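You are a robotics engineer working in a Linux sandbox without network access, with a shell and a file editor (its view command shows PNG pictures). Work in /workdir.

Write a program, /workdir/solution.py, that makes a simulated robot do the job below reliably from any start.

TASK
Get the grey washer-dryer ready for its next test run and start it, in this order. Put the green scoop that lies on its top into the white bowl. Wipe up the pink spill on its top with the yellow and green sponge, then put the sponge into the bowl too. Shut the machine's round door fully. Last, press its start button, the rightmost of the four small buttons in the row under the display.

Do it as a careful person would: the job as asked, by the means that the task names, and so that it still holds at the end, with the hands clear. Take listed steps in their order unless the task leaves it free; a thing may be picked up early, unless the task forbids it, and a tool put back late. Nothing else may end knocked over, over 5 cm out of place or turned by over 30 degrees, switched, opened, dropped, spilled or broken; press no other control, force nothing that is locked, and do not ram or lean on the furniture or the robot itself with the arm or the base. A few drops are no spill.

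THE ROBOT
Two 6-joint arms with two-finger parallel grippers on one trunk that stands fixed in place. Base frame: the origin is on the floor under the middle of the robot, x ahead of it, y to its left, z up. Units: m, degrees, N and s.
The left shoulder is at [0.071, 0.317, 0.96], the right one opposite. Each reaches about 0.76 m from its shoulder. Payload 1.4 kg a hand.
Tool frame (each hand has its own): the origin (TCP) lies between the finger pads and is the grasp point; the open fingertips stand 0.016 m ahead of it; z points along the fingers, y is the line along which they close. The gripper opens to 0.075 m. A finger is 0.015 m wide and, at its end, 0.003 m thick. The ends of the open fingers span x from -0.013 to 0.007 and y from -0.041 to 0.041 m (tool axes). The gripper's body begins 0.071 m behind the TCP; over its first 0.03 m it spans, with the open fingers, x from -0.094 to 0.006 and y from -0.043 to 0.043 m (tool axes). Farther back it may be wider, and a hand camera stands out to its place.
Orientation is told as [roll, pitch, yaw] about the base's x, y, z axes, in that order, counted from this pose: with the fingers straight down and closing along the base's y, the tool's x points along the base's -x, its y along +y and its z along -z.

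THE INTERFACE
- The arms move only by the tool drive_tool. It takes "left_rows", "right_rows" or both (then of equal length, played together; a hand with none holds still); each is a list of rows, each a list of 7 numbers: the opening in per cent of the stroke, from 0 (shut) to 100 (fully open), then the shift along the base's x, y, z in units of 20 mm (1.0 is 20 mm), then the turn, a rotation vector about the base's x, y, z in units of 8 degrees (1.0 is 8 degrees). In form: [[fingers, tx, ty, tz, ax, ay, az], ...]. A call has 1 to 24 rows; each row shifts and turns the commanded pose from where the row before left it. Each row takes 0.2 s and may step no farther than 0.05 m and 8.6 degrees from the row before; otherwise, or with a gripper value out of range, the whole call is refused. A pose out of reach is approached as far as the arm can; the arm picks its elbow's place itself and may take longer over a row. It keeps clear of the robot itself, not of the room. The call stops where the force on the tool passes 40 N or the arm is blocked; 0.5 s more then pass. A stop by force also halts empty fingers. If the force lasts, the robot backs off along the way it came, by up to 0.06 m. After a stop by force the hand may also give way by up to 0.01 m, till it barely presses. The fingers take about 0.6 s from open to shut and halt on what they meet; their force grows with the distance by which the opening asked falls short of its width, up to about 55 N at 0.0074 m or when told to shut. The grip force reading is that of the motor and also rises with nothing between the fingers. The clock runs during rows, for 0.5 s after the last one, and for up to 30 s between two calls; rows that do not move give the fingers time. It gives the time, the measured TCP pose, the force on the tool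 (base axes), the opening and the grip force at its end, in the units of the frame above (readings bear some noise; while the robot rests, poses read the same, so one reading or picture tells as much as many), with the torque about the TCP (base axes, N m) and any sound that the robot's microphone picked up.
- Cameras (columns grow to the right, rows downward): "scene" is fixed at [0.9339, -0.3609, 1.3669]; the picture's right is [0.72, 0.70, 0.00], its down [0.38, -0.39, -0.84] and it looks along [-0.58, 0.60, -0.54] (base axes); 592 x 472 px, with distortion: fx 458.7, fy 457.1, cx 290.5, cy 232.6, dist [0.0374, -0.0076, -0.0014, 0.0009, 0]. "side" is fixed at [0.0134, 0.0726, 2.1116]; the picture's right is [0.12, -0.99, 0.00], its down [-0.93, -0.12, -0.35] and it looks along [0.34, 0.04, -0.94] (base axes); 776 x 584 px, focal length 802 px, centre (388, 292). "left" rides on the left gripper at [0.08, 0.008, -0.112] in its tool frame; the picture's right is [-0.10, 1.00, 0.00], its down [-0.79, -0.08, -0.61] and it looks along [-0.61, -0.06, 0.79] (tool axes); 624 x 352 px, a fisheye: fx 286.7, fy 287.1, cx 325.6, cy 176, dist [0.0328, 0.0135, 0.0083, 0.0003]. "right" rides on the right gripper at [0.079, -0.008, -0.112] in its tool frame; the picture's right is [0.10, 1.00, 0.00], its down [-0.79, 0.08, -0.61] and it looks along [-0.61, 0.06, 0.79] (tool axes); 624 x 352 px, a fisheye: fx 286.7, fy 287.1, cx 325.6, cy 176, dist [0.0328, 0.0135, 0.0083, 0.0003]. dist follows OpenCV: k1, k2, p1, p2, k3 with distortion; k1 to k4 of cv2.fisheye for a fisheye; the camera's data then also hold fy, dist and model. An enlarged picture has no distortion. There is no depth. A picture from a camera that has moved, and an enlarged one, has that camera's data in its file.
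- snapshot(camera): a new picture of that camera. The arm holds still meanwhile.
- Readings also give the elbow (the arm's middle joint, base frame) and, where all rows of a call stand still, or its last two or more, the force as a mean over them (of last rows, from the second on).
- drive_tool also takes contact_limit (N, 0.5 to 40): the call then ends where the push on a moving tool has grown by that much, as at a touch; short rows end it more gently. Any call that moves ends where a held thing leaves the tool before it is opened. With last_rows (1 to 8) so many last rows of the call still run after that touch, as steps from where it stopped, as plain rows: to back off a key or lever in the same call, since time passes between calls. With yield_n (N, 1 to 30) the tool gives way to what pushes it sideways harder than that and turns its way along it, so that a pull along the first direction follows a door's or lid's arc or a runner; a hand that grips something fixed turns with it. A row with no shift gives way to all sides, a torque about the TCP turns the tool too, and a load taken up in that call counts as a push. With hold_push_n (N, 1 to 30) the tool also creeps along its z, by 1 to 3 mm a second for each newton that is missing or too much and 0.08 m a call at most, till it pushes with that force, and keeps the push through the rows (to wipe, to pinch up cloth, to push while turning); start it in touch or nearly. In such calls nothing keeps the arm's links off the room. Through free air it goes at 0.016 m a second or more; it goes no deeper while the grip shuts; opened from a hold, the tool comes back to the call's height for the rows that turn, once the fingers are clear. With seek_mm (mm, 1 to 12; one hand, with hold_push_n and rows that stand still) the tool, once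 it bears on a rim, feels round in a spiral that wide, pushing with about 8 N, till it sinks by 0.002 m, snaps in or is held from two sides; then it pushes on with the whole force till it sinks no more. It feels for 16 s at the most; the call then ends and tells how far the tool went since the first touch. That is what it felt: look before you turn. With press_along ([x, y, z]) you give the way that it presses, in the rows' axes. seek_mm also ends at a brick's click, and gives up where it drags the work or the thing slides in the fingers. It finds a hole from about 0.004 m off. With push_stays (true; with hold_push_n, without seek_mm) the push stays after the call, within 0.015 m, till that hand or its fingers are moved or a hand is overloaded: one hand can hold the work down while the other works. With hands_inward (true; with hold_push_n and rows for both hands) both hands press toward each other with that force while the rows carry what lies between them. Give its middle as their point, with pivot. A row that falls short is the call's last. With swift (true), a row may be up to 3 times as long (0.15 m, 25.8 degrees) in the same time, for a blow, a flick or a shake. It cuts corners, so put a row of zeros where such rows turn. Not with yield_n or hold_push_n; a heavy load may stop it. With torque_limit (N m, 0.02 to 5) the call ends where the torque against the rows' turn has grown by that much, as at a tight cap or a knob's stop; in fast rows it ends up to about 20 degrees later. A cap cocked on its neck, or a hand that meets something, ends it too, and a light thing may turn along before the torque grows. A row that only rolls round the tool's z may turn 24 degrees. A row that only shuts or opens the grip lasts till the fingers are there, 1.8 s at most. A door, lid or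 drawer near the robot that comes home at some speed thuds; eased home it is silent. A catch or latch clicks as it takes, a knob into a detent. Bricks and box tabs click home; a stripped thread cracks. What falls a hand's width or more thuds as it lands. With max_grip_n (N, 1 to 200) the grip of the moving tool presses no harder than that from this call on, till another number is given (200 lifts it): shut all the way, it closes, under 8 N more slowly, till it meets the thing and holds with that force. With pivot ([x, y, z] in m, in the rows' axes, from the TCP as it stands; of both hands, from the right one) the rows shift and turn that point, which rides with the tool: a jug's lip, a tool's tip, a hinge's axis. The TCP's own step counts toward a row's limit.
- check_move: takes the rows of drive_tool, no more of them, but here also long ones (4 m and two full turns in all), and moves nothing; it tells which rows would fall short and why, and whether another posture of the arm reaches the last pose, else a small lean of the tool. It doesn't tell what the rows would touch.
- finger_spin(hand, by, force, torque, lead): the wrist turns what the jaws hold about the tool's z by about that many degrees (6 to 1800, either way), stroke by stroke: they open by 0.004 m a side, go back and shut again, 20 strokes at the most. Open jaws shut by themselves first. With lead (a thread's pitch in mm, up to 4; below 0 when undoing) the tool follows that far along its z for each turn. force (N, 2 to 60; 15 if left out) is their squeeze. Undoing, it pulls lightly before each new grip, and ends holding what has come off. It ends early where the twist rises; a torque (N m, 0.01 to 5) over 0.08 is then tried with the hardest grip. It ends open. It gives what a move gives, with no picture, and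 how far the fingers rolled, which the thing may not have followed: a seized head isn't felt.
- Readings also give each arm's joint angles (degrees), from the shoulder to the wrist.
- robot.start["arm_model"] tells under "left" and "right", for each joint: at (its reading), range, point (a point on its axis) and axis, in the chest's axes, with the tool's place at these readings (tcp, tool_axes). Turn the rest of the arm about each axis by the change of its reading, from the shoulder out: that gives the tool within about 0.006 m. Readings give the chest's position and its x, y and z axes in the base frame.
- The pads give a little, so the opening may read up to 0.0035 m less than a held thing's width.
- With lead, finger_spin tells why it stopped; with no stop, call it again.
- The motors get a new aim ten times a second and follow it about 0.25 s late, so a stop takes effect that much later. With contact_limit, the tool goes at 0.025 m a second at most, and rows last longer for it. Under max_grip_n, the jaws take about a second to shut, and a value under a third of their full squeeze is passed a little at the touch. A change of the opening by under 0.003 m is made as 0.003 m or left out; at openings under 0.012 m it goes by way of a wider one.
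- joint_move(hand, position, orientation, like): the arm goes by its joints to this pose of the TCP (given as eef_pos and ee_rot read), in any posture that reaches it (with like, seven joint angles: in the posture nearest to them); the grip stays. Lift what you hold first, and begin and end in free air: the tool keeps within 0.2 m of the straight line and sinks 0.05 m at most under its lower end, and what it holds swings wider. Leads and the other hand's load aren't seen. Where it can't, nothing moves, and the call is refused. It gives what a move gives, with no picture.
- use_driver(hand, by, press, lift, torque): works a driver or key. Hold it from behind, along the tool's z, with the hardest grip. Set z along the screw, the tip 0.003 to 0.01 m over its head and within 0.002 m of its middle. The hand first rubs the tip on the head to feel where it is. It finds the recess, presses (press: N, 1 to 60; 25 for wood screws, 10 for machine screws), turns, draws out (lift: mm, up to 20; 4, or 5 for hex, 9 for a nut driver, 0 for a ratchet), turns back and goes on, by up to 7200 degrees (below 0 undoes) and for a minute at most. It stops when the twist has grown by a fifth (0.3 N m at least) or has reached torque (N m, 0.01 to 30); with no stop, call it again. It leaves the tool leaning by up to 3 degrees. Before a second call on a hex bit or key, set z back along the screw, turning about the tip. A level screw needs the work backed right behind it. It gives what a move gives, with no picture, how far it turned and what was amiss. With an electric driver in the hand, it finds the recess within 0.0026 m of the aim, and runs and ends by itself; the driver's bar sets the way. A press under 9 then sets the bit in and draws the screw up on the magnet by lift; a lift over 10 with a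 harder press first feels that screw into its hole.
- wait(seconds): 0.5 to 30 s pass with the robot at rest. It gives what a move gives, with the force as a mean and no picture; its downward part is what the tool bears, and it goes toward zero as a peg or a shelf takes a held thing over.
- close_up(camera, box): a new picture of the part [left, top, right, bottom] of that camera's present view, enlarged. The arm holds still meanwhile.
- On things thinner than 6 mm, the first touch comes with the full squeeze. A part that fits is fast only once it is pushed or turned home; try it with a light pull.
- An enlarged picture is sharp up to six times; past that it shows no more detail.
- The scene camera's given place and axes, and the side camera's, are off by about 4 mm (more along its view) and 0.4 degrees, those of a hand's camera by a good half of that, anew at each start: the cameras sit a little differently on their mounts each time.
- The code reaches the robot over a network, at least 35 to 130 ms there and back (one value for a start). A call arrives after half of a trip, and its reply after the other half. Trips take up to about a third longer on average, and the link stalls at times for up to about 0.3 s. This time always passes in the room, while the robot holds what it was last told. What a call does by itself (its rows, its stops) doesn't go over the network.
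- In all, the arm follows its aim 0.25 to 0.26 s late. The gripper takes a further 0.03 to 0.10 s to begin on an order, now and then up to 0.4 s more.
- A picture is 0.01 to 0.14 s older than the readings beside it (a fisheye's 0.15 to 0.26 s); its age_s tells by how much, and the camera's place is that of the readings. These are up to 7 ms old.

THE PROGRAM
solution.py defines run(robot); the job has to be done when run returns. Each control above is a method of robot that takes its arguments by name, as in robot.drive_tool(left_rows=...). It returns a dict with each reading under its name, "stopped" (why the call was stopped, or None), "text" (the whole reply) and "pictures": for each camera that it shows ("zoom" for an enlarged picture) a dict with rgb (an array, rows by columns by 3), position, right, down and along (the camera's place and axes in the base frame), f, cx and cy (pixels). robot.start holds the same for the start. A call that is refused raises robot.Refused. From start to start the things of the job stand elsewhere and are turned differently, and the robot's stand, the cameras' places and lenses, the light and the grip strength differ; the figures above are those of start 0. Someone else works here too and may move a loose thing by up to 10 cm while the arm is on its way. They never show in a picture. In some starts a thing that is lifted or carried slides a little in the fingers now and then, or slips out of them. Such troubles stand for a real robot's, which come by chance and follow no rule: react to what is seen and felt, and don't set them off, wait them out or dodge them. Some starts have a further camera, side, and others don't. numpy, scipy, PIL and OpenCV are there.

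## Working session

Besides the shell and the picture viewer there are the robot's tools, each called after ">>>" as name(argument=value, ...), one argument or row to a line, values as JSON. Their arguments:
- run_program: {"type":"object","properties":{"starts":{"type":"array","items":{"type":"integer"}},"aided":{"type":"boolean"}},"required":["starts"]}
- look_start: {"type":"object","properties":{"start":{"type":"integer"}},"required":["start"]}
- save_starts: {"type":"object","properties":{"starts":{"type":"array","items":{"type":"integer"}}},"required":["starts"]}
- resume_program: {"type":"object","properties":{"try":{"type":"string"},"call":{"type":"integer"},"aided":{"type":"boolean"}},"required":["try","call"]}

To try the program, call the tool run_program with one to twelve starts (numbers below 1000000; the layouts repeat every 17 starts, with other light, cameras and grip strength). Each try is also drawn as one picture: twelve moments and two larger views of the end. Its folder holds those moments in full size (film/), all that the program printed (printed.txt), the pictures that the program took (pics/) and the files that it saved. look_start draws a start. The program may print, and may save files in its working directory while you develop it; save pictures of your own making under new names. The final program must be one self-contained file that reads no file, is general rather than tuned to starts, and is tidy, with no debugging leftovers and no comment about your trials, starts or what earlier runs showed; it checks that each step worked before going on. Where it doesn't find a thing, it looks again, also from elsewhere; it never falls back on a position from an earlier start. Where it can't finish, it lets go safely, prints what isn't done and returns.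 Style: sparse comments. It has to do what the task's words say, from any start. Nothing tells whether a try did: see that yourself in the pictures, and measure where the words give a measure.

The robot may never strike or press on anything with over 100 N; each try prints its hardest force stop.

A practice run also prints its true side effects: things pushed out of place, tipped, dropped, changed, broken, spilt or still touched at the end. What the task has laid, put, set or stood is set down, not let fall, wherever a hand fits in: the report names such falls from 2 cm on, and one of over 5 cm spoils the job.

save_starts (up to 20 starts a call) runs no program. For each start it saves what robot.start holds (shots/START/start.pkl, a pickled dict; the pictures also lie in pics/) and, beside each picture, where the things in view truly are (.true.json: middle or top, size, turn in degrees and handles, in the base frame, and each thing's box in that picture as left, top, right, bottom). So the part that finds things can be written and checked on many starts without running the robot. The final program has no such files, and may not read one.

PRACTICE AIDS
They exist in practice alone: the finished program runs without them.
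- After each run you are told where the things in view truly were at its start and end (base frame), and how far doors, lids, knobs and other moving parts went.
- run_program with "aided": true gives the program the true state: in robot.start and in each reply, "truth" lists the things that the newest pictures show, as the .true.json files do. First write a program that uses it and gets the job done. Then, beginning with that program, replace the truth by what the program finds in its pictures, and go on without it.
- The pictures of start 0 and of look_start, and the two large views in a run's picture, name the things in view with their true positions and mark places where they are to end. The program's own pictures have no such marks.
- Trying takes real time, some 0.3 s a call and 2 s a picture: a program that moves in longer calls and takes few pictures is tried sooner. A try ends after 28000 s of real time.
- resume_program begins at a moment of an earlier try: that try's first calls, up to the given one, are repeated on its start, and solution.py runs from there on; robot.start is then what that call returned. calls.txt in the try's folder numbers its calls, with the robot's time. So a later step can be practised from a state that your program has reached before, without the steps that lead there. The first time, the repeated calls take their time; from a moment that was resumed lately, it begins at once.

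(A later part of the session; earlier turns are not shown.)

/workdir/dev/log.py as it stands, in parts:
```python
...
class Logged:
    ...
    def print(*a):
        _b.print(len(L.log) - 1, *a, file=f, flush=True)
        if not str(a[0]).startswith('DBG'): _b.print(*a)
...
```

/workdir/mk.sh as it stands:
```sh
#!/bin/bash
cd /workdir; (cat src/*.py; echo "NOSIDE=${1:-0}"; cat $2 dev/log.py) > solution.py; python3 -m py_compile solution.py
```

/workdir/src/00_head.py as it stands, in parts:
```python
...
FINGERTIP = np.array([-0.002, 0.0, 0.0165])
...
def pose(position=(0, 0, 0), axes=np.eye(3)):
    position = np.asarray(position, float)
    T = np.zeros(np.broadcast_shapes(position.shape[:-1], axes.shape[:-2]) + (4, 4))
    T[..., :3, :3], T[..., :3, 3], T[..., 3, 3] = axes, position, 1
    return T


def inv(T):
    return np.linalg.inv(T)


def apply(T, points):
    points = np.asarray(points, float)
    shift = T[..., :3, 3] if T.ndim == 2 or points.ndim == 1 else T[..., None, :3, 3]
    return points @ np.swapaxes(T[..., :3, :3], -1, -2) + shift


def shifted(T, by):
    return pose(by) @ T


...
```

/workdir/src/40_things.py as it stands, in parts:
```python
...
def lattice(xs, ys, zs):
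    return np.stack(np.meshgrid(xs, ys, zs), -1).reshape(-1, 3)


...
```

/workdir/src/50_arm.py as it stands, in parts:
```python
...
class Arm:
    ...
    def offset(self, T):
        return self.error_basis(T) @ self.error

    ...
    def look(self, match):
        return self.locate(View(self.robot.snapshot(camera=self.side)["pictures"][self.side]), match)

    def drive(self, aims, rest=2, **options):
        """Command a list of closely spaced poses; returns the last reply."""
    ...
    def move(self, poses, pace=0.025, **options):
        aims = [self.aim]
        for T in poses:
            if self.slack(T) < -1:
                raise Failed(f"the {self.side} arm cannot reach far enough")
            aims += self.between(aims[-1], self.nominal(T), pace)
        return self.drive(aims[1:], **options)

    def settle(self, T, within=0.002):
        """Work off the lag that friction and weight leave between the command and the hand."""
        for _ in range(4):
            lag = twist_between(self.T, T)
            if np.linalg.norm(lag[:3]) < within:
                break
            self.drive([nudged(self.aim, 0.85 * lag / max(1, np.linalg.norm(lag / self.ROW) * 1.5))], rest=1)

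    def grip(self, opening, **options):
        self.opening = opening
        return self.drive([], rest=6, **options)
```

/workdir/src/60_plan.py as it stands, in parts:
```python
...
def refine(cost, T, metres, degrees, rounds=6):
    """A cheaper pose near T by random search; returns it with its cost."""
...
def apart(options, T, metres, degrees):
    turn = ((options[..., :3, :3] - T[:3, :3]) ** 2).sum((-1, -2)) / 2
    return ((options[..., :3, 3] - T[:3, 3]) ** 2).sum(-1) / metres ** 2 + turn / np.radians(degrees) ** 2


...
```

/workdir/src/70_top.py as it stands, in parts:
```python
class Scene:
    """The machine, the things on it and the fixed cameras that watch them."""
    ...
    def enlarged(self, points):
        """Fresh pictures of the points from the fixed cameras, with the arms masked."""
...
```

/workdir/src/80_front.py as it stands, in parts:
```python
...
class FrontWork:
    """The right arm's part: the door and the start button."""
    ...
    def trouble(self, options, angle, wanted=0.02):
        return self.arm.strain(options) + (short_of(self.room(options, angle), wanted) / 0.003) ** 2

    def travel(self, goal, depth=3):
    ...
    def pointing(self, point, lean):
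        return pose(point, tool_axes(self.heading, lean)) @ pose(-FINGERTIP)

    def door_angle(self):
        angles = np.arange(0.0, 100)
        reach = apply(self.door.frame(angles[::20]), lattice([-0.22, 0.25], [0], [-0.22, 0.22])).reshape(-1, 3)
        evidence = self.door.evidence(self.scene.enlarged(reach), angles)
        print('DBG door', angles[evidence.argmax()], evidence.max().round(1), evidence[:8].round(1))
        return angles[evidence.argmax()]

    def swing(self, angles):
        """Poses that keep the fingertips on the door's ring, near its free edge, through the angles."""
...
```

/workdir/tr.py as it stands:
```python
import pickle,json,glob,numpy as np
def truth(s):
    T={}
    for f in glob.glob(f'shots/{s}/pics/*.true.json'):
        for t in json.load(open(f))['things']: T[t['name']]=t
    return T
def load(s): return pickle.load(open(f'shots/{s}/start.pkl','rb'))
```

```bash
cd /workdir && cat src/70_top.py src/80_front.py src/90_run.py
```

```text
class Scene:
    """The machine, the things on it and the fixed cameras that watch them."""

    def __init__(self, robot):
        self.robot = robot
        self.arms = {side: Arm(robot, side) for side in ("left", "right")}
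        self.scoop, self.sponge, self.bowl = make_scoop(), make_sponge(), None
        names = [name for name in ("scene", "side") if name in robot.start["pictures"]]
        self.fixed = {name: View(robot.start["pictures"][name]) for name in names}
        self.machine = find_machine(list(self.fixed.values()))
        if self.machine is None:
            self.fixed = {name: View(robot.snapshot(camera=name)["pictures"][name]) for name in names}
            self.machine = find_machine(list(self.fixed.values()))
        if self.machine is None:
            raise Failed("the washer-dryer is not to be seen")
        for view in self.fixed.values():
            view.T = nudged(view.T, self.machine.align(view, view.T, spread_of(0.006, 0.5), 15)[0])

    def enlarged(self, points):
        """Fresh pictures of the points from the fixed cameras, with the arms masked."""
        views = []
        for name, whole in self.fixed.items():
            pixels = whole.project(points)
            low, high = np.clip([pixels.min(0) - 5, pixels.max(0) + 5], 0, whole.size)
            if (high - low).min() < 20:
                continue
            view = View(self.robot.close_up(camera=name, box=[int(x) for x in (*low, *high)])["pictures"]["zoom"])
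            view.T = whole.T
            view.hidden = hull_mask(view, [part for arm in self.arms.values() for part in arm.body_parts()], 2)
            views.append(view)
        return views

    def top_views(self):
        return self.enlarged(apply(self.machine.T, TOP_SIZE * lattice([-0.5, 0.5], [0, 1], [0, 0.17])))


class TopWork:
    """The left arm's part: the scoop, the spill and the sponge."""

    def __init__(self, scene):
        self.scene, self.arm, self.machine = scene, scene.arms["left"], scene.machine
        self.view = self.arm.locate(View(scene.robot.start["pictures"]["left"]), self.machine.align)
        self.views = list(scene.fixed.values())
        self.stowed = []

    def planner(self, width=None):
        scene = self.scene
        loose = [thing for thing in (scene.scoop, scene.sponge) if thing not in self.stowed]
        return Planner(self.arm, scene.bowl, loose, width)

    def glance(self):
        self.view = self.arm.look(self.machine.align)

    def observe(self):
        """New pictures from all cameras, and the bowl's place in them."""
        self.glance()
        self.views = self.scene.top_views()
        high = self.view.T[2, 3] > TOP_Z + Bowl.HEIGHT + 0.08
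        bowl = find_bowl(self.views + [self.view] * int(high), self.machine)
        self.scene.bowl = bowl or self.scene.bowl
        print('DBG bowl', bowl and bowl.foot.round(4), 'off', self.arm.offset(self.arm.reading).round(4))
        return bowl

    def beside_bowl(self, view):
        view = copy.copy(view)
        view.hidden = view.hidden | self.scene.bowl.outline(view) & (np.linalg.norm(chroma(view.rgb), axis=-1) < 0.3)
        return view

    def look_at(self, points, distance, tried):
        plan = self.planner()
        tried.append(plan.viewpoint(self.view, points, distance, tried))
        self.arm.move(plan.route(tried[-1]))
        self.observe()

    def spot(self, thing):
        """Find the thing with the hand's camera, guided by the fixed ones."""
        tried = []
        for attempt in range(5):
            match, T = max((thing.find(self.beside_bowl(view), self.machine) for view in self.views + [self.view]),
                           key=lambda fit: fit[0])
            thing.T = T if match > 0.2 else None
            if thing.T is None:
                self.look_at(self.machine.grid(0.1).reshape(-1, 3), 0.35, tried)
            else:
                self.look_at(apply(T, thing.points[::5]), 0.22, tried)
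            match, T = thing.find(self.beside_bowl(self.view), self.machine)
            print('DBG spot', thing.name, match, T is not None and T[:3].round(4).tolist())
            if match > 0.8 - 0.06 * attempt:
                thing.T = T
                return
        raise Failed(f"the {thing.name} is not to be found")

    def track(self, thing, T, spread):
        """The thing's pose near T in the hand's last picture, or None if it is not there."""
        view = self.beside_bowl(self.view)
        mask = thing.pixels(view, self.machine)
        labels = ndimage.label(ndimage.binary_dilation(mask, iterations=2))[0]
        touched = np.bincount(labels[mask & hull_mask(view, [apply(T, part) for part in thing.parts], 6)], minlength=1)
        if touched.max() < 60:
            return None
        blob = ndimage.binary_fill_holes(ndimage.binary_closing(mask & np.isin(labels, np.flatnonzero(touched >= 60))))
        match, found = thing.fit(view, blob, [T], np.array(spread))
        print('DBG track', thing.name, round(match, 2), twist_between(T, found).round(4))
        return found if match > 0.7 else None

    def reach_for(self, thing, lean):
        """Bring the open fingers round the thing; returns the grip, or None if the thing has moved."""
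        arm, plan = self.arm, self.planner()
        goal, grip = plan.grasp(thing, lean)
        way = inv(thing.T) @ np.array(plan.ascent(goal, 0.05))
        arm.move(plan.route(thing.T @ way[-1]))
        for level in (3, 1, 0):
            self.glance()
            T = self.track(thing, thing.T, [0.02, 0.02, 0.0015, 0, 0, 0.5])
            if T is None or apart(T, thing.T, 0.012, 12) > 1:
                return None
            thing.T = T
            arm.move([T @ way[level]], pace=0.008, rest=1)
            arm.settle(T @ way[level])
            print('DBG at', level, twist_between(T @ way[level], arm.T).round(4), arm.force)
        return grip if apart(arm.T, thing.T @ way[0], 0.007, 10) < 1 else None

    def check_hold(self):
        """Whether the hand still holds its thing; updates how the thing sits in the fingers."""
        arm, thing = self.arm, self.arm.held
        arm.held = None
        self.glance()
        T = self.track(thing, arm.T @ arm.in_hand, [0.004] * 3 + [0.15] * 3)
        print('DBG hold', arm.width)
        if T is not None:
            arm.held, arm.in_hand = thing, inv(arm.T) @ T
        return T is not None

    def pick(self, thing):
        arm = self.arm
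        for _ in range(6):
            if arm.opening < STROKE:
                arm.grip(STROKE)
            self.spot(thing)
            grip = self.reach_for(thing, 24)
            if grip is None:
                arm.move(self.planner().ascent(arm.T)[1:])
                self.observe()
                continue
            arm.grip(0, max_grip_n=thing.squeeze)
            axis, point, jaws = thing.T[:3, :3] @ grip.axis, apply(thing.T, grip.point), arm.T[:3, 1]
            turn = wrap(np.degrees(np.arctan2(jaws[1], jaws[0]) - np.arctan2(axis[1], axis[0])), 180)
            arm.held, arm.in_hand = thing, inv(arm.T) @ pose(point, euler("z", turn)) @ pose(-point) @ thing.T
            arm.move(self.planner().ascent(arm.T, 0.03)[1:], pace=0.012)
            if self.check_hold():
                return
        raise Failed(f"the {thing.name} would not stay in the fingers")

    def stow(self, thing):
        arm, scene = self.arm, self.scene
        width = min(arm.width + 0.018, STROKE)
        floor = TOP_Z + 0.035 * len(self.stowed)
        self.observe()
        plan = self.planner(width)
        way = plan.ascent(plan.placing(floor))
        arm.move(plan.route(way[-1]))
        self.check_hold()
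        self.observe()
        plan = self.planner(width)
        way = plan.ascent(plan.placing(floor))
        arm.move(plan.route(way[-1]) + way[::-1], pace=0.012)
        arm.settle(way[0])
        print('DBG placed', twist_between(way[0], arm.T).round(4), arm.force, (arm.T @ arm.in_hand)[:3, 3].round(4))
        self.scene.top_views()
        arm.grip(width)
        arm.held = None
        self.stowed.append(thing)
        arm.move(way[1:], pace=0.012)
        self.observe()

    def dirt(self):
        clean = dirty = False
        for view in self.views + [self.view]:
            seen, pink = find_spill(self.beside_bowl(view), self.machine)
            print('DBG spill', seen.sum(), pink.sum())
            dirty = dirty | pink
        return self.machine.grid(0.002)[dirty]

    def wipe(self):
        arm, sponge = self.arm, self.scene.sponge
        self.look_at(self.dirt()[::20], 0.22, [])
        dirt = first = self.dirt()
        self.pick(sponge)
        for depth in (0.004, 0.008, 0.012):
            plan = self.planner()
            for lane in plan.strokes(sponge.T, dirt, self.machine):
                arm.move(plan.route(shifted(lane[0], 0.02 * UP)))
                r = arm.move([shifted(lane[0], -depth * UP)], pace=0.006)
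                print('DBG down', twist_between(lane[0], arm.T).round(4), arm.force, r['stopped'])
                r = arm.move(shifted(lane, -depth * UP), pace=0.02)
                print('DBG end', twist_between(lane[-1], arm.T).round(4), arm.force, r['stopped'], arm.width)
                self.scene.top_views()
                arm.move([shifted(lane[-1], 0.02 * UP)])
            self.check_hold()
            self.look_at(first[::20], 0.22, [])
            dirt = self.dirt()
            if len(dirt) == 0:
                break


def box_distance(points, low, high):
    out = np.maximum(np.subtract(low, points), np.subtract(points, high))
    return np.linalg.norm(np.maximum(out, 0), axis=-1) + np.minimum(out.max(-1), 0)


class Door:
    """The round door; its own frame is at its middle, with x away from the hinge and y into the machine."""

    HINGE, RADIUS, RING, FACE = (-0.202, -0.0125, -0.3), 0.2, 0.169, -0.022

    def __init__(self, machine):
        self.machine = machine

    def frame(self, angle):
        return self.machine.T @ pose(self.HINGE, euler("z", -angle)) @ pose([self.RADIUS, 0, 0])

    def distance(self, points, angle):
        local = apply(inv(self.frame(angle)), points)
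        round_part = np.stack([np.hypot(local[..., 0], local[..., 2]), local[..., 1]], -1)
        return np.minimum(box_distance(round_part, [-1, self.FACE], [self.RADIUS, 0.07]),
                          box_distance(local, [0.18, -0.03, -0.075], [0.235, 0, 0.075]))

    def evidence(self, views, angles):
        """For each angle, how much of the dark ring's outline the pictures show there."""
        spokes = ring(1.0, 0.0, 60)[:, [0, 2, 1]]
        frames, total = self.frame(angles), 0
        middle = apply(frames, self.RING * spokes + [0, -0.007, 0])
        radial, axial = spokes @ frames[:, :3, :3].swapaxes(1, 2), frames[:, None, :3, 1]
        for view in views:
            sight = apply(inv(self.machine.T), middle + np.linspace(0, 0.6, 40)[:, None, None, None] * (view.T[:3, 3] - middle))
            clear = box_distance(sight, [-0.31, 0, -1], [0.31, TOP_SIZE, 0.01]).min(0) > 0
            across = unit(np.cross(np.cross(radial, axial), middle - view.T[:3, 3]))
            half = np.hypot(0.028 * (across * radial).sum(-1), 0.016 * (across * axial).sum(-1))[..., None]
            for sign in (1, -1):
                inner, outer = (view.project(middle + sign * across * (half + d)) for d in (-0.007, 0.007))
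                step = np.maximum(np.log((view.at(outer)[..., 0] + 8) / (view.at(inner)[..., 0] + 8)) - 0.1, 0)
                total = total + (step / (step + 0.2) * clear * view.shows(inner) * view.shows(outer)).sum(1)
        return total


class Panel:
    """The row of four buttons under the lit display."""

    PITCH, MIDDLE = 0.034, (-0.003, -0.0025, -0.068)

    def __init__(self, machine):
        self.machine = machine
        self.buttons = apply(machine.T, self.MIDDLE + lattice(self.PITCH * np.arange(-1.5, 2), [0], [0]))
        self.seen = None

    def flat(self, view, xs, zs):
        points = self.machine.point(xs, self.MIDDLE[1], zs[:, None])
        pixels = view.project(points)
        return view.at(pixels), view.shows(pixels)

    def find_row(self, view):
        """The four buttons' pixels from left to right, or None."""
        step = 0.0005
        xs, zs = np.arange(-0.16, 0.16, step), np.arange(-0.15, 0.01, step)
        colour, shown = self.flat(view, xs, zs)
        grey = cv2.GaussianBlur(np.log(colour.mean(-1) + 8), (0, 0), 1.0)
        yellow = chroma(colour)[..., 1]
        digits = shown & (yellow > 0.35) & (grey - ndimage.minimum_filter(grey, 15) > 0.8)
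        raised = grey - ndimage.grey_opening(ndimage.grey_closing(grey, 5), (1, 75))
        for level in (0.25, 0.18, 0.33):
            mask = ndimage.binary_opening(shown & (raised > level) & (yellow < 0.25), np.ones((7, 21)))
            labels, keys = ndimage.label(mask)[0], []
            for label, (rows, columns) in enumerate(ndimage.find_objects(labels), 1):
                if 0.016 < step * (columns.stop - columns.start) < 0.033 and step * (rows.stop - rows.start) < 0.017:
                    keys.append([xs[0], zs[0]] + step * np.argwhere(labels == label).mean(0)[::-1])
            for row in map(np.array, itertools.combinations(sorted(keys, key=lambda key: key[0])[:14], 4)):
                gaps = np.diff(row, axis=0)
                above = (abs(xs - row[:, 0].mean()) < 0.045) & (abs(zs - row[:, 1].mean() - 0.023) < 0.012)[:, None]
                if (abs(gaps - gaps.mean(0)).max() < 0.003 and np.linalg.norm(gaps.mean(0) - [self.PITCH, 0]) < 0.008
                        and (digits & above).sum() > 100):
                    return view.project(self.machine.point(row[:, 0], self.MIDDLE[1], row[:, 1]))
        return None

    def align(self, view, pivot, spread, reach):
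        self.seen = self.find_row(view)
        if self.seen is None:
            return np.zeros(6), np.zeros((6, 6)), 0
        root, mount = np.linalg.cholesky(spread), inv(pivot) @ view.T

        def residuals(x):
            return np.r_[(view.project(self.buttons, nudged(pivot, root @ x) @ mount) - self.seen).ravel() / 0.4, x]

        result = least_squares(residuals, np.zeros(6))
        slope = result.jac[:8] @ inv(root)
        return root @ result.x, slope.T @ slope, 100


class FrontWork:
    """The right arm's part: the door and the start button."""

    def __init__(self, scene):
        self.scene, self.arm, self.machine = scene, scene.arms["right"], scene.machine
        self.door, self.panel = Door(self.machine), Panel(self.machine)
        self.inward = self.machine.T[:3, 1]
        self.heading = np.degrees(np.arctan2(self.inward[1], self.inward[0]))
        self.home, self.angle = self.arm.T, 0
        hand = hand_balls(0)
        self.hand = hand[hand[:, 2] < -0.025]

    def room(self, options, angle):
        """Clearance of the arm and the hand, but for its fingertips, from the machine and the robot's stand."""
        joints = self.arm.chain.skeleton(self.arm.chain.joints(options))
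        links = np.concatenate([np.linspace(joints[:, i], joints[:, i + 1], n, axis=1) for i, n in ((1, 9), (2, 3))], 1)
        points = np.concatenate([apply(options, self.hand[:, :3]), links], 1)
        gaps = [self.door.distance(points, angle),
                box_distance(apply(inv(self.machine.T), points), [-0.3, -0.01, -1], [1.2, TOP_SIZE, 0]),
                box_distance(points, [-0.1, -0.44, 0.79], [0.16, 0.44, 0.87]),
                np.linalg.norm(points[..., :2], axis=-1) - 0.09]
        return (np.min(gaps, 0) - np.r_[self.hand[:, 3], [0.04] * 12]).min(1)

    def trouble(self, options, angle, wanted=0.02):
        return self.arm.strain(options) + (short_of(self.room(options, angle), wanted) / 0.003) ** 2

    def travel(self, goal, depth=3):
        way = np.array(self.arm.between(self.arm.T, goal, 0.015))
        room = self.room(way, self.angle)
        if depth and room.min() < min(0.02, room[0], room[-1]) - 0.004:
            tight = way[room.argmin()]
            via = refine(lambda options: apart(options, tight, 0.03, 15) + self.trouble(options, self.angle, 0.04), tight, 0.025, 8)[0]
            self.travel(via, depth - 1)
            self.travel(goal, depth - 1)
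        else:
            self.arm.move([goal])

    def pointing(self, point, lean):
        return pose(point, tool_axes(self.heading, lean)) @ pose(-FINGERTIP)

    def door_angle(self):
        angles = np.arange(0.0, 100)
        reach = apply(self.door.frame(angles[::20]), lattice([-0.22, 0.25], [0], [-0.22, 0.22])).reshape(-1, 3)
        evidence = self.door.evidence(self.scene.enlarged(reach), angles)
        print('DBG door', angles[evidence.argmax()], evidence.max().round(1), evidence[:8].round(1))
        return angles[evidence.argmax()]

    def swing(self, angles):
        """Poses that keep the fingertips on the door's ring, near its free edge, through the angles."""
        spot = euler("y", -25) @ [Door.RING, Door.FACE, 0]
        T, way = self.pointing(apply(self.door.frame(0), spot), 75), []
        for angle in angles[::-1]:
            point, last = apply(self.door.frame(angle), spot), T

            def touching(options):
                return pose(point, options[..., :3, :3]) @ pose(-FINGERTIP)

            def cost(options):
                return apart(options, last, 1, 8) + self.trouble(touching(options), angle)

            T = touching(refine(cost, last, 0, 6)[0])
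            way.append(T)
        return way[::-1]


def run(robot):
    scene = Scene(robot)
    top = TopWork(scene)
    top.observe()
    top.pick(scene.scoop)
    top.stow(scene.scoop)
    top.wipe()
    top.stow(scene.sponge)
```

```bash
cd /workdir && cat dev/lib.py dev/log.py dev/show.py; ls dev runs; nproc
```

```text
import sys,glob,os,pickle; sys.path[:0]=['/workdir']
from tr import *; from mont import mont
for _f in sorted(glob.glob('/workdir/src/*.py')): exec(compile(open(_f).read(),_f,'exec'))
np.set_printoptions(precision=4,suppress=True,linewidth=200)
SHOTS=[s for s in sorted(map(int,os.listdir('/workdir/shots'))) if os.path.exists(f'/workdir/shots/{s}/start.pkl')]
def runlog(n): return pickle.load(open(glob.glob(f'/workdir/runs/{int(n):03d}_*/log.pkl')[0],'rb'))
def true_machine(T):
    o=np.array(T['grey washer-dryer door']['pivot']); o[2]=TOP_Z
    return Machine(pose(o,euler('z',-45))@pose([0.202,0.0125,0]))
def outline(M):
    t=np.linspace(0,TOP_SIZE,40);h=TOP_SIZE/2
    return np.vstack([M.point(t-h,0,0),M.point(t-h,TOP_SIZE,0),M.point(-h,t,0),M.point(h,t,0)])
def dots(im,px,c,r=1):
    for p in np.reshape(px,(-1,2)):
        if np.all(np.abs(p)<5000): cv2.circle(im,(int(round(p[0])),int(round(p[1]))),r,c,-1)
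def readT(r,h): return pose(r[h+'_eef_pos'],euler('xyz',*r[h+'_ee_rot'])@np.diag([-1,1,-1]))
def tw(t): return '%s %s'%((t[:3]*1000).round(1),np.degrees(t[3:]).round(1))
def ylr(T):
    y,r,l=Rotation.from_matrix(T[:3,:3]).as_euler('ZXY',degrees=True); return '%s y%.0f l%.0f r%.0f'%(T[:3,3].round(3),y,wrap(180-l),r)
class Fake:
    def __init__(s,st): s.start=st

import pickle as _pk, sys as _sys, io as _io, builtins as _b
class Logged:
    def __init__(s, r):
        s.r = r; s.start = r.start; s.Refused = r.Refused; s.log = [('start', {}, r.start)]
        if NOSIDE: s.start = dict(r.start, pictures={k: v for k, v in r.start['pictures'].items() if k != 'side'})
    def __getattr__(s, n):
        f = getattr(s.r, n)
        def g(**k):
            o = f(**k); s.log.append((n, k, o))
            x = {a: o[a] for a in o if o[a] and not a.startswith(('left_', 'right_', 'chest', 'time', 'text', 'pictures', 'taken', 'truth')) and 'allow' not in a and 'times' not in a}
            if x: print('DBG !!', x)
            return o
        return g
_run = run
def run(robot):
    global print
    L = Logged(robot); f = open('dbg.txt', 'w'); np.set_printoptions(suppress=True, linewidth=200)
    def print(*a):
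        _b.print(len(L.log) - 1, *a, file=f, flush=True)
        if not str(a[0]).startswith('DBG'): _b.print(*a)
    try: _run(L)
    finally: _pk.dump(L.log, open('log.pkl', 'wb'))
from lib import *
L=runlog(sys.argv[1]); cam=sys.argv[2]; a,b=int(sys.argv[3]),int(sys.argv[4]); W=int(sys.argv[5]) if len(sys.argv)>5 else 400; ims=[]
for i,(n,k,r) in enumerate(L):
    if a<=i<=b and k.get('camera') in cam.split(','):
        im=list(r['pictures'].values())[0]['rgb']; s=W/max(im.shape); im=cv2.resize(im,None,fx=s,fy=s,interpolation=cv2.INTER_AREA); cv2.putText(im,str(i),(3,16),0,.55,(255,0,0),2); ims.append(im)
mont(ims,min(len(ims),max(1,1650//W)))
dev:
a1.py
a10.py
a2.py
a3.py
a4.py
a5.py
a6.py
a7.py
a8.py
a9.py
cam0.py
ex1.py
ex2.py
ex2b.py
lib.py
log.py
show.py

runs:
003_start0
004_start0
005_start1
2
```

```bash
cd /workdir && ls runs/005_start1 runs/005_start1/film; cat runs/005_start1/printed.txt | head -30; cat runs/005_start1/dbg.txt | cut -c1-200; cat tr.py mont.py; cat shots/0/pics/*scene.true.json | head -80
```

```text
runs/005_start1:
calls.txt
dbg.txt
film
film.png
log.pkl
pics
printed.txt
solution.py

runs/005_start1/film:
00_0s.png
01_11s.png
02_26s.png
03_37s.png
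04_52s.png
05_66s.png
06_85s.png
07_102s.png
08_123s.png
09_142s.png
10_158s.png
11_174s.png
3 DBG bowl [0.6582 0.3027 0.852 ] off [-0.0115  0.0029 -0.0027  0.0206  0.026   0.055 ]
9 DBG bowl [0.6577 0.3022 0.852 ] off [-0.0119  0.0044  0.009  -0.0123 -0.0324  0.0614]
9 DBG spot scoop 0.9476913141750081 [[0.6965, 0.7175, 0.0, 0.6755], [-0.7175, 0.6965, 0.0, 0.4839], [0.0, 0.0, 1.0, 0.8679]]
12 DBG track scoop 0.91 [-0.0001 -0.0002 -0.0017  0.      0.      0.0292]
17 DBG at 3 [ 0.0015  0.0002  0.0019  0.0006 -0.0027  0.0008] [-0.1 -0.8  0.6]
18 DBG track scoop 0.94 [-0.0033  0.001   0.001   0.      0.     -0.0001]
23 DBG at 1 [-0.0008 -0.0004 -0.0029 -0.0019  0.0046 -0.0035] [ 1.6 -0.2 -2.1]
24 DBG track scoop 0.92 [ 0.0025  0.0006 -0.0014  0.      0.      0.0255]
28 DBG at 0 [-0.0004  0.0006 -0.0019 -0.0027  0.0048  0.0027] [-6.7 -2.3 -0.7]
31 DBG track scoop 0.96 [-0.0025  0.0022 -0.0003  0.0435  0.0267  0.0142]
31 DBG hold 0.0152
34 DBG bowl [0.6577 0.3022 0.852 ] off [-0.0102  0.0009  0.002  -0.0205 -0.0127  0.0626]
37 DBG track scoop 0.99 [-0.0005 -0.0005 -0.0009 -0.0206 -0.0107 -0.0002]
37 DBG hold 0.0152
40 DBG bowl [0.6587 0.3027 0.852 ] off [-0.0083 -0.0009  0.0052 -0.0189 -0.0429  0.0654]
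42 DBG placed [-0.001   0.0002 -0.0004 -0.      0.0015  0.0006] [-4.3  0.3 -0.3] [0.6434 0.2945 0.8834]
49 DBG bowl [0.6582 0.3027 0.852 ] off [-0.0083 -0.0011  0.0053 -0.0201 -0.046   0.065 ]
49 DBG spill 54204 557
49 DBG spill 55477 0
49 DBG spill 12250 0
53 DBG bowl [0.6582 0.3027 0.852 ] off [-0.0085 -0.0025  0.0042  0.0204 -0.0467  0.0608]
53 DBG spill 66002 952
53 DBG spill 50888 635
53 DBG spill 43925 949
58 DBG bowl [0.6577 0.3027 0.852 ] off [-0.0082  0.0011  0.0026  0.0334 -0.0263  0.0582]
58 DBG spot sponge 0.969322786031256 [[-0.7076, -0.7066, 0.0, 0.4213], [0.7066, -0.7076, 0.0, 0.4907], [0.0, 0.0, 1.0, 0.8667]]
61 DBG track sponge 0.97 [ 0.0007 -0.0007  0.0005  0.      0.      0.0006]
63 DBG at 3 [ 0.0003  0.0004  0.0002 -0.0007  0.0001  0.0025] [-2.3 -0.7  0.9]
64 DBG track sponge 0.98 [ 0.0008 -0.0002 -0.0007  0.      0.     -0.0017]
66 DBG at 1 [ 0.0002 -0.0002 -0.0001  0.0018 -0.001  -0.003 ] [-2.1 -0.7  0.1]
67 DBG track sponge 0.97 [ 0.0009 -0.0013 -0.0003  0.      0.     -0.0033]
69 DBG at 0 [-0.0003 -0.0004 -0.0008 -0.0011 -0.0023  0.0015] [-3.8 -2.1 -0.4]
72 DBG track sponge 0.89 [ 0.0006  0.0007 -0.0059  0.1782 -0.11   -0.0027]
72 DBG hold 0.0244
75 DBG down [ 0.0001  0.0005 -0.0021 -0.0023 -0.0025  0.008 ] [3.  2.  1.6] None
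77 DBG end [ 0.0035  0.0038 -0.0043  0.0077 -0.0148 -0.0037] [2.2 1.7 0.2] None 0.0244
83 DBG down [ 0.0002  0.0013 -0.002   0.0007 -0.0034  0.0041] [1.  0.9 0.9] None
85 DBG end [ 0.0038  0.0052 -0.0048  0.0065 -0.018  -0.0067] [4.2 1.5 0.9] None 0.0244
89 DBG track sponge 0.88 [ 0.0003 -0.001  -0.0019  0.0187  0.0296 -0.0194]
89 DBG hold 0.0241
93 DBG bowl [0.6582 0.3022 0.852 ] off [-0.0077 -0.0014  0.002   0.0225 -0.0166  0.0662]
93 DBG spill 68997 0
93 DBG spill 50450 0
93 DBG spill 36851 0
96 DBG bowl [0.6582 0.3022 0.852 ] off [-0.0075 -0.0014  0.0021  0.0222 -0.0164  0.0662]
98 DBG track sponge 0.91 [ 0.0001 -0.0027 -0.0008 -0.0001 -0.0985 -0.0406]
98 DBG hold 0.0241
101 DBG bowl [0.6582 0.2997 0.852 ] off [-0.0057 -0.0041  0.0065 -0.0117 -0.0446  0.0722]
104 DBG placed [-0.0011  0.0006 -0.0004  0.0045  0.0044 -0.0032] [-4.5  0.1 -0.4] [0.657  0.3005 0.9118]
111 DBG bowl [0.6585 0.3019 0.852 ] off [-0.007  -0.0046  0.0051 -0.0153 -0.0371  0.072 ]
import pickle,json,glob,numpy as np
def truth(s):
    T={}
    for f in glob.glob(f'shots/{s}/pics/*.true.json'):
        for t in json.load(open(f))['things']: T[t['name']]=t
    return T
def load(s): return pickle.load(open(f'shots/{s}/start.pkl','rb'))
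import sys,cv2,numpy as np
def mont(ims,cols=2,out='pics/m.png',scale=1):
    ims=[cv2.imread(i) if isinstance(i,str) else np.ascontiguousarray(i[...,::-1]) for i in ims]
    h=max(i.shape[0] for i in ims);w=max(i.shape[1] for i in ims)
    rows=-(-len(ims)//cols);M=np.zeros((rows*h,cols*w,3),np.uint8)
    for k,i in enumerate(ims): M[k//cols*h:k//cols*h+i.shape[0],k%cols*w:k%cols*w+i.shape[1]]=i
    if scale!=1: M=cv2.resize(M,None,fx=scale,fy=scale,interpolation=cv2.INTER_AREA if scale<1 else cv2.INTER_CUBIC)
    cv2.imwrite('/workdir/'+out,M)
if __name__=='__main__': mont(sys.argv[3:],int(sys.argv[1]),scale=float(sys.argv[2]))
{"time_s": 0.0, "things": [{"name": "powder scoop", "centre": [0.651, 0.439, 0.866], "size": [0.114, 0.042, 0.028], "yaw": -45.0, "tilt": 0, "foot_top_z": [0.852, 0.88], "handles": [[0.672, 0.418, 0.878]], "box": [456, 215, 484, 247]}, {"name": "weighing bowl", "centre": [0.626, 0.266, 0.902], "size": [0.176, 0.172, 0.1], "yaw": -45.0, "tilt": 0, "foot_top_z": [0.852, 0.952], "box": [364, 201, 472, 295]}, {"name": "sponge", "centre": [0.393, 0.457, 0.868], "corners": [[0.446, 0.446, 0.855], [0.383, 0.51, 0.855], [0.34, 0.467, 0.855], [0.404, 0.404, 0.881]], "top_z": 0.884, "box": [350, 175, 384, 205]}, {"name": "grey washer-dryer door", "centre": [0.338, 0.157, 0.552], "handles": [[0.38, -0.052, 0.552]], "moves": "turns", "axis": [0.0, 0.0, -1.0], "pivot": [0.254, 0.347, 0.552], "now": 25.0, "shut_open": [0.0, 135.0], "box": [195, 258, 299, 427]}, {"name": "grey washer-dryer start button", "centre": [0.44, 0.178, 0.784], "handles": [[0.438, 0.177, 0.784]], "moves": "slides", "axis": [0.71, 0.71, 0.0], "now": -0.0, "shut_open": [0.0, 0.002], "box": [298, 275, 300, 285]}, {"name": "grey washer-dryer power button", "centre": [0.28, 0.338, 0.817], "handles":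 [[0.279, 0.337, 0.817]], "moves": "slides", "axis": [0.71, 0.71, 0.0], "now": -0.0, "shut_open": [0.0, 0.002]}, {"name": "grey washer-dryer program dial", "centre": [0.312, 0.292, 0.797], "handles": [[0.31, 0.29, 0.797]], "moves": "turns", "axis": [0.71, 0.71, 0.0], "pivot": [0.32, 0.301, 0.797], "now": 45.0, "shut_open": [0.0, 315.0], "box": [286, 220, 298, 237]}, {"name": "grey washer-dryer delay button", "centre": [0.367, 0.25, 0.784], "handles": [[0.366, 0.249, 0.784]], "moves": "slides", "axis": [0.71, 0.71, 0.0], "now": -0.0, "shut_open": [0.0, 0.002]}, {"name": "grey washer-dryer drum light button", "centre": [0.527, 0.091, 0.814], "handles": [[0.525, 0.09, 0.814]], "moves": "slides", "axis": [0.71, 0.71, 0.0], "now": -0.0, "shut_open": [0.0, 0.002], "box": [300, 305, 303, 315]}, {"name": "grey washer-dryer rinse plus button", "centre": [0.392, 0.226, 0.784], "handles": [[0.39, 0.225, 0.784]], "moves": "slides", "axis": [0.71, 0.71, 0.0], "now": -0.0, "shut_open": [0.0, 0.002]}, {"name": "masking tape strip", "centre": [0.401, 0.219, 0.831], "size": [0.092, 0.021, 0.001], "yaw": -45.0, "tilt": 90, "foot_top_z": [0.821, 0.842], "box": [299, 237, 300, 262]}, {"name": "grey washer-dryer spin dial", "centre": [0.486, 0.121, 0.796], "handles": [[0.485, 0.12, 0.796]], "moves": "turns", "axis": [0.71, 0.71, 0.0], "pivot": [0.493, 0.128, 0.796], "now": 30.0, "shut_open": [-90.0, 90.0], "box": [291, 293, 301, 306]}, {"name": "slim washer temperature dial", "centre": [-0.149, 0.81, 0.762], "handles": [[-0.15, 0.809, 0.762]], "moves": "turns", "axis": [0.71, 0.71, 0.0], "pivot": [-0.141, 0.817, 0.762], "now": 30.0, "shut_open": [-90.0, 90.0], "box": [297, 130, 303, 140]}]}
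```

View /workdir/start0/pics/000_scene.png

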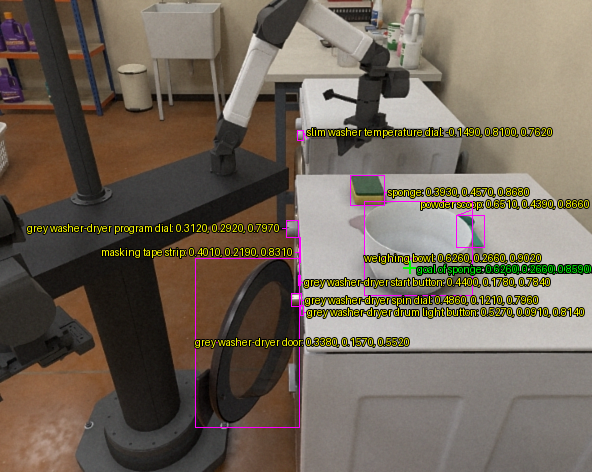

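View /workdir/start0/pics/000_side.png

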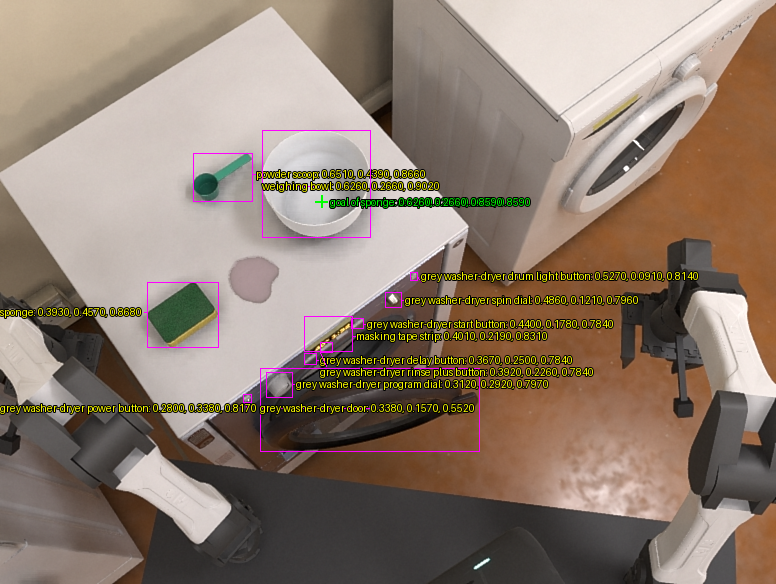

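```bash
cd /workdir && cat > dev/ex3.py <<'EOF'
def run(robot):
    scene = Scene(robot)
    self = FrontWork(scene); arm = self.arm
    M = inv(self.machine.T)
    def tip(): return apply(M @ arm.T, FINGERTIP).round(4)
    arm.grip(0, max_grip_n=15)
    self.angle = self.door_angle()
    angles = np.r_[np.arange(self.angle + 12, 6, -3), 6, 4, 3, 2, 1, 0, -1, -2, -3, -4, -5]
    way = self.swing(angles)
    self.travel(way[0])
    arm.look(self.panel.align)
    print('DBG seen', self.panel.seen is not None, arm.offset(arm.reading).round(4))
    r = arm.move(way[:-10], pace=0.01)
    print('DBG at', tip(), M[:3,:3] @ arm.force)
    for a, T in zip(angles[-10:], way[-10:]):
        r = arm.move([T], pace=0.005)
        print('DBG at', a, tip(), (M[:3,:3] @ arm.force).round(1), r['text'][:60].replace('\n', '|'))
    self.door_angle()
    arm.move(way[-11::-1][:4])
    self.angle = self.door_angle()
    button = self.panel.buttons[3]
    def lined_up(options, gap): return pose(button - gap * self.inward, options[..., :3, :3]) @ pose(-FINGERTIP)
    square = self.pointing(button, 82)
    def cost(options):
        return apart(options, square, 1, 10) + sum(self.trouble(lined_up(options, gap), 0) for gap in (0.05, 0))
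    T = refine(cost, square, 0, 6)[0]
    self.travel(lined_up(T, 0.05))
    for gap in (0.05, 0.025, 0.02):
        arm.look(self.panel.align)
        print('DBG seen', self.panel.seen is not None, arm.offset(arm.reading).round(4), tip())
        arm.move([lined_up(T, gap)], pace=0.01); arm.settle(lined_up(T, gap))
    arm.look(self.panel.align)
    print('DBG seen', self.panel.seen is not None, arm.offset(arm.reading).round(4), tip())
    box = apply(self.machine.T, lattice([-0.1, 0.12], [-0.06, 0], [-0.12, 0]))
    for gap in (0.008, 0.004, 0, -0.004, -0.008, -0.012, -0.016):
        r = arm.drive([shifted(arm.aim, self.inward * (0.012 if gap == 0.008 else 0.004))])
        print('DBG press', gap, tip(), (M[:3,:3] @ arm.force).round(1))
    scene.enlarged(box)
    robot.snapshot(camera='right')
    arm.move([lined_up(T, 0.05)], pace=0.01)
    arm.look(self.panel.align)
    scene.enlarged(box)
    r = robot.wait(seconds=3)
    print('DBG', r['text'])
    arm.look(self.panel.align)
EOF
./mk.sh 0 dev/ex3.py
```

```text
(no output)
```

>>> run_program(
  starts=[3],
)

```text
start 3: the program ran to its end; ended at 84 s after 51 calls; force stops 2, the hardest at 40 N; side effects: sponge was laid on the spill, not wiped over it; picture: runs/006_start3/film.png
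truly, at the start (base frame, m): powder scoop middle [0.581, 0.51, 0.866], turned -45.0 degrees; weighing bowl middle [0.556, 0.337, 0.902], turned -45.0 degrees; sponge middle [0.322, 0.528, 0.868]; grey washer-dryer door middle [0.267, 0.228, 0.552], turned to 25.0 degrees (shut 0.0, open 135.0); grey washer-dryer program dial middle [0.241, 0.363, 0.797], turned to 45.0 degrees (shut 0.0, open 315.0)
truly, at the end (base frame, m): powder scoop middle [0.581, 0.51, 0.866], turned -45.0 degrees; weighing bowl middle [0.556, 0.337, 0.902], turned -45.0 degrees; sponge middle [0.322, 0.528, 0.868]; grey washer-dryer door middle [0.339, 0.281, 0.552], turned to -0.0 degrees (shut 0.0, open 135.0); grey washer-dryer start button middle [0.369, 0.249, 0.784], slid to -0.0 (shut 0.0, open 0.002); grey washer-dryer prewash button middle [0.345, 0.273, 0.784], slid to -0.0 (shut 0.0, open 0.002); grey washer-dryer spin dial middle [0.416, 0.192, 0.796], turned to 30.0 degrees (shut -90.0, open 90.0); grey washer-dryer rinse plus button middle [0.321, 0.297, 0.784], slid to -0.0 (shut 0.0, open 0.002); masking tape strip middle [0.33, 0.289, 0.831], turned -45.0 degrees; grey washer-dryer delay button middle [0.297, 0.321, 0.784], slid to -0.0 (shut 0.0, open 0.002); grey washer-dryer drum light button middle [0.456, 0.162, 0.814], slid to -0.0 (shut 0.0, open 0.002); grey washer-dryer program dial middle [0.241, 0.363, 0.797], turned to 45.0 degrees (shut 0.0, open 315.0); grey washer-dryer power button middle [0.209, 0.408, 0.817], slid to -0.0 (shut 0.0, open 0.002)
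truly, parts that move: grey washer-dryer door turns from 0 (shut) to 135 (open) degrees: 25 at the start, -0 to 25 on the way, -0 at the end; grey washer-dryer program dial turns from 0 (shut) to 315 (open) degrees: 45 at the start, 45 to 45 on the way, 45 at the end; grey washer-dryer start button slides from 0 (shut) to 2 (open) mm: -0 at the start, -0 to 2 on the way, -0 at the end; grey washer-dryer power button slides from 0 (shut) to 2 (open) mm: -0 at the start, -0 to -0 on the way, -0 at the end; grey washer-dryer delay button slides from 0 (shut) to 2 (open) mm: -0 at the start, -0 to -0 on the way, -0 at the end; grey washer-dryer drum light button slides from 0 (shut) to 2 (open) mm: -0 at the start, -0 to -0 on the way, -0 at the end; grey washer-dryer spin dial turns from -90 (shut) to 90 (open) degrees: 30 at the start, 30 to 30 on the way, 30 at the end; grey washer-dryer rinse plus button slides from 0 (shut) to 2 (open) mm: -0 at the start, -0 to -0 on the way, -0 at the end
```

```bash
cd /workdir && cut -c1-300 runs/006_start3/dbg.txt; python3 dev/show.py 6 right 0 100 540
```

```text
3 DBG door 23.0 109.4 [57.3 76.  70.8 59.6 57.4 55.8 53.9 55. ]
6 DBG seen False [0. 0. 0. 0. 0. 0.]
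8 DBG at [ 0.1459 -0.0702 -0.2247] [-0.56341014 -0.85004059  3.7       ]
9 DBG at 4.0 [ 0.1468 -0.0585 -0.2244] [-0.9 -1.2  2.4] time: 31.9|left_eef_pos: [0.188, 0.6235, 0.891]|left_ee_rot:
10 DBG at 3.0 [ 0.1477 -0.0513 -0.2249] [-0.7 -1.4  3.2] time: 33.6|left_eef_pos: [0.188, 0.6235, 0.891]|left_ee_rot:
11 DBG at 2.0 [ 0.1478 -0.045  -0.2238] [ 0.  -1.6  3.5] time: 35.3|left_eef_pos: [0.188, 0.6235, 0.891]|left_ee_rot:
12 DBG !! {'heard': 'click'}
12 DBG at 1.0 [ 0.149  -0.0391 -0.2247] [ 0.1 -2.1  2.8] time: 36.9|left_eef_pos: [0.188, 0.6235, 0.891]|left_ee_rot:
13 DBG at 0.0 [ 0.1487 -0.0315 -0.2219] [-0.7 -2.7  4.4] time: 38.6|left_eef_pos: [0.188, 0.6235, 0.891]|left_ee_rot:
14 DBG at -1.0 [ 0.1489 -0.0255 -0.2218] [ 0.1 -2.7  2.6] time: 40.2|left_eef_pos: [0.188, 0.6235, 0.891]|left_ee_rot:
15 DBG at -2.0 [ 0.1491 -0.0248 -0.2225] [  0.5 -11.6   9.2] time: 41.9|left_eef_pos: [0.188, 0.6235, 0.891]|left_ee_rot:
16 DBG at -3.0 [ 0.149  -0.0245 -0.2231] [  1.5 -20.7  14.3] time: 43.5|left_eef_pos: [0.188, 0.6234, 0.891]|left_ee_rot:
17 DBG !! {'stopped': 'stopped in row 4 (right hand): the force on the tool passed its limit at 40 N (the readings are from after the stop); the commanded pose is now the measured one', 'stops so far': '1, the hardest at 40 N', 'stopped in row 4 (right hand)': 'the force on the tool passed its limit
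17 DBG at -4.0 [ 0.1487 -0.0249 -0.2204] [ 0.5 -2.3  2.5] time: 44.9|left_eef_pos: [0.188, 0.6235, 0.891]|left_ee_rot:
18 DBG !! {'stopped': 'stopped in row 11 (right hand): the force on the tool passed its limit at 40 N (the readings are from after the stop); the commanded pose is now the measured one', 'stops so far': '2, the hardest at 40 N', 'stopped in row 11 (right hand)': 'the force on the tool passed its lim
18 DBG at -5.0 [ 0.1488 -0.0247 -0.2201] [-0.2 -3.5  1.7] time: 47.7|left_eef_pos: [0.188, 0.6235, 0.891]|left_ee_rot:
20 DBG door 1.0 112.5 [104.8 112.5 108.2  85.7  75.5  67.1  59.1  52.4]
21 DBG !! {'stops so far': '2, the hardest at 40 N'}
23 DBG door 1.0 114.2 [108.4 114.2 109.8  86.9  77.4  68.4  59.4  52.5]
24 DBG !! {'stops so far': '2, the hardest at 40 N'}
25 DBG !! {'stops so far': '2, the hardest at 40 N'}
26 DBG seen False [0. 0. 0. 0. 0. 0.] [ 0.05   -0.0549 -0.0814]
27 DBG !! {'stops so far': '2, the hardest at 40 N'}
28 DBG !! {'stops so far': '2, the hardest at 40 N'}
29 DBG seen True [0.0029 0.007  0.0033 0.0315 0.0145 0.0364] [ 0.0449 -0.0451 -0.0662]
30 DBG !! {'stops so far': '2, the hardest at 40 N'}
31 DBG !! {'stops so far': '2, the hardest at 40 N'}
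32 DBG !! {'stops so far': '2, the hardest at 40 N'}
33 DBG seen False [0.0032 0.0072 0.0031 0.032  0.0146 0.0361] [ 0.0479 -0.0264 -0.0671]
34 DBG !! {'stops so far': '2, the hardest at 40 N'}
35 DBG seen False [0.0032 0.0072 0.0031 0.0321 0.0148 0.0359] [ 0.0468 -0.0218 -0.0682]
36 DBG !! {'stops so far': '2, the hardest at 40 N'}
36 DBG press 0.008 [ 0.0457 -0.0092 -0.0658] [ 0.7 -2.7  1.4]
37 DBG !! {'stops so far': '2, the hardest at 40 N'}
37 DBG press 0.004 [ 0.0463 -0.0058 -0.0666] [ 1.3 -3.7  2.1]
38 DBG !! {'stops so far': '2, the hardest at 40 N'}
38 DBG press 0 [ 0.046  -0.0021 -0.066 ] [ 1.1 -4.5  2.6]
39 DBG !! {'stops so far': '2, the hardest at 40 N'}
39 DBG press -0.004 [ 0.0451  0.002  -0.066 ] [ 0.9 -3.1  2.6]
40 DBG !! {'stops so far': '2, the hardest at 40 N'}
40 DBG press -0.008 [ 0.0445  0.0058 -0.0664] [ 1.  -3.7  2.2]
41 DBG !! {'heard': 'click', 'stops so far': '2, the hardest at 40 N'}
41 DBG press -0.012 [ 0.0447  0.0087 -0.0663] [ 2.1 -8.5  4.2]
42 DBG !! {'stops so far': '2, the hardest at 40 N'}
42 DBG press -0.016 [ 0.0448  0.0094 -0.0668] [  4.2 -16.7   7.1]
46 DBG !! {'stops so far': '2, the hardest at 40 N'}
50 DBG !! {'stops so far': '2, the hardest at 40 N'}
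50 DBG time: 83.8
left_eef_pos: [0.1879, 0.6234, 0.8909]
left_ee_rot: [0.3, -0.2, 0.2]
left_contact_force: [-0.6, -0.2, -0.4]
left_mean force: [-0.15, 0.07, 0.04]
left_ft_torque: [-0.04, -0.01, -0.02]
left_width: 0.075
left_finger_force: 0.0
left_joint angles: [-62.0, 23.0, 0.0, 97.4, 59.3, 89.9, -61.9]
left_elbow: [0.118, 0.409, 1.2031]
right_eef_pos: [0.3228, 0.1938, 0.7723]
right_ee_rot: [2.6, -68.4, 44.8]
right_contact_force: [2.3, 2.0, -2.5]
right_mean force: [1.71, 2.68, -2.72]
right_ft_torque: [-0.06, 0.02, 0.06]
right_width: 0.0003
right_finger_force: 0.1
right_joint angles: [66.5, 52.7, 0.0, 110.5, -50.5, 107.5, 8.2]
right_elbow: [0.152, -0.089, 1.1201]
chest position: [0.0001, -0.0, 0.96]
chest axes: [[1.0, 0.0, 0.0], [0.0, 1.0, 0.0], [0.0, 0.0, 1.0]]
stops so far: 2, the hardest at 40 N
```

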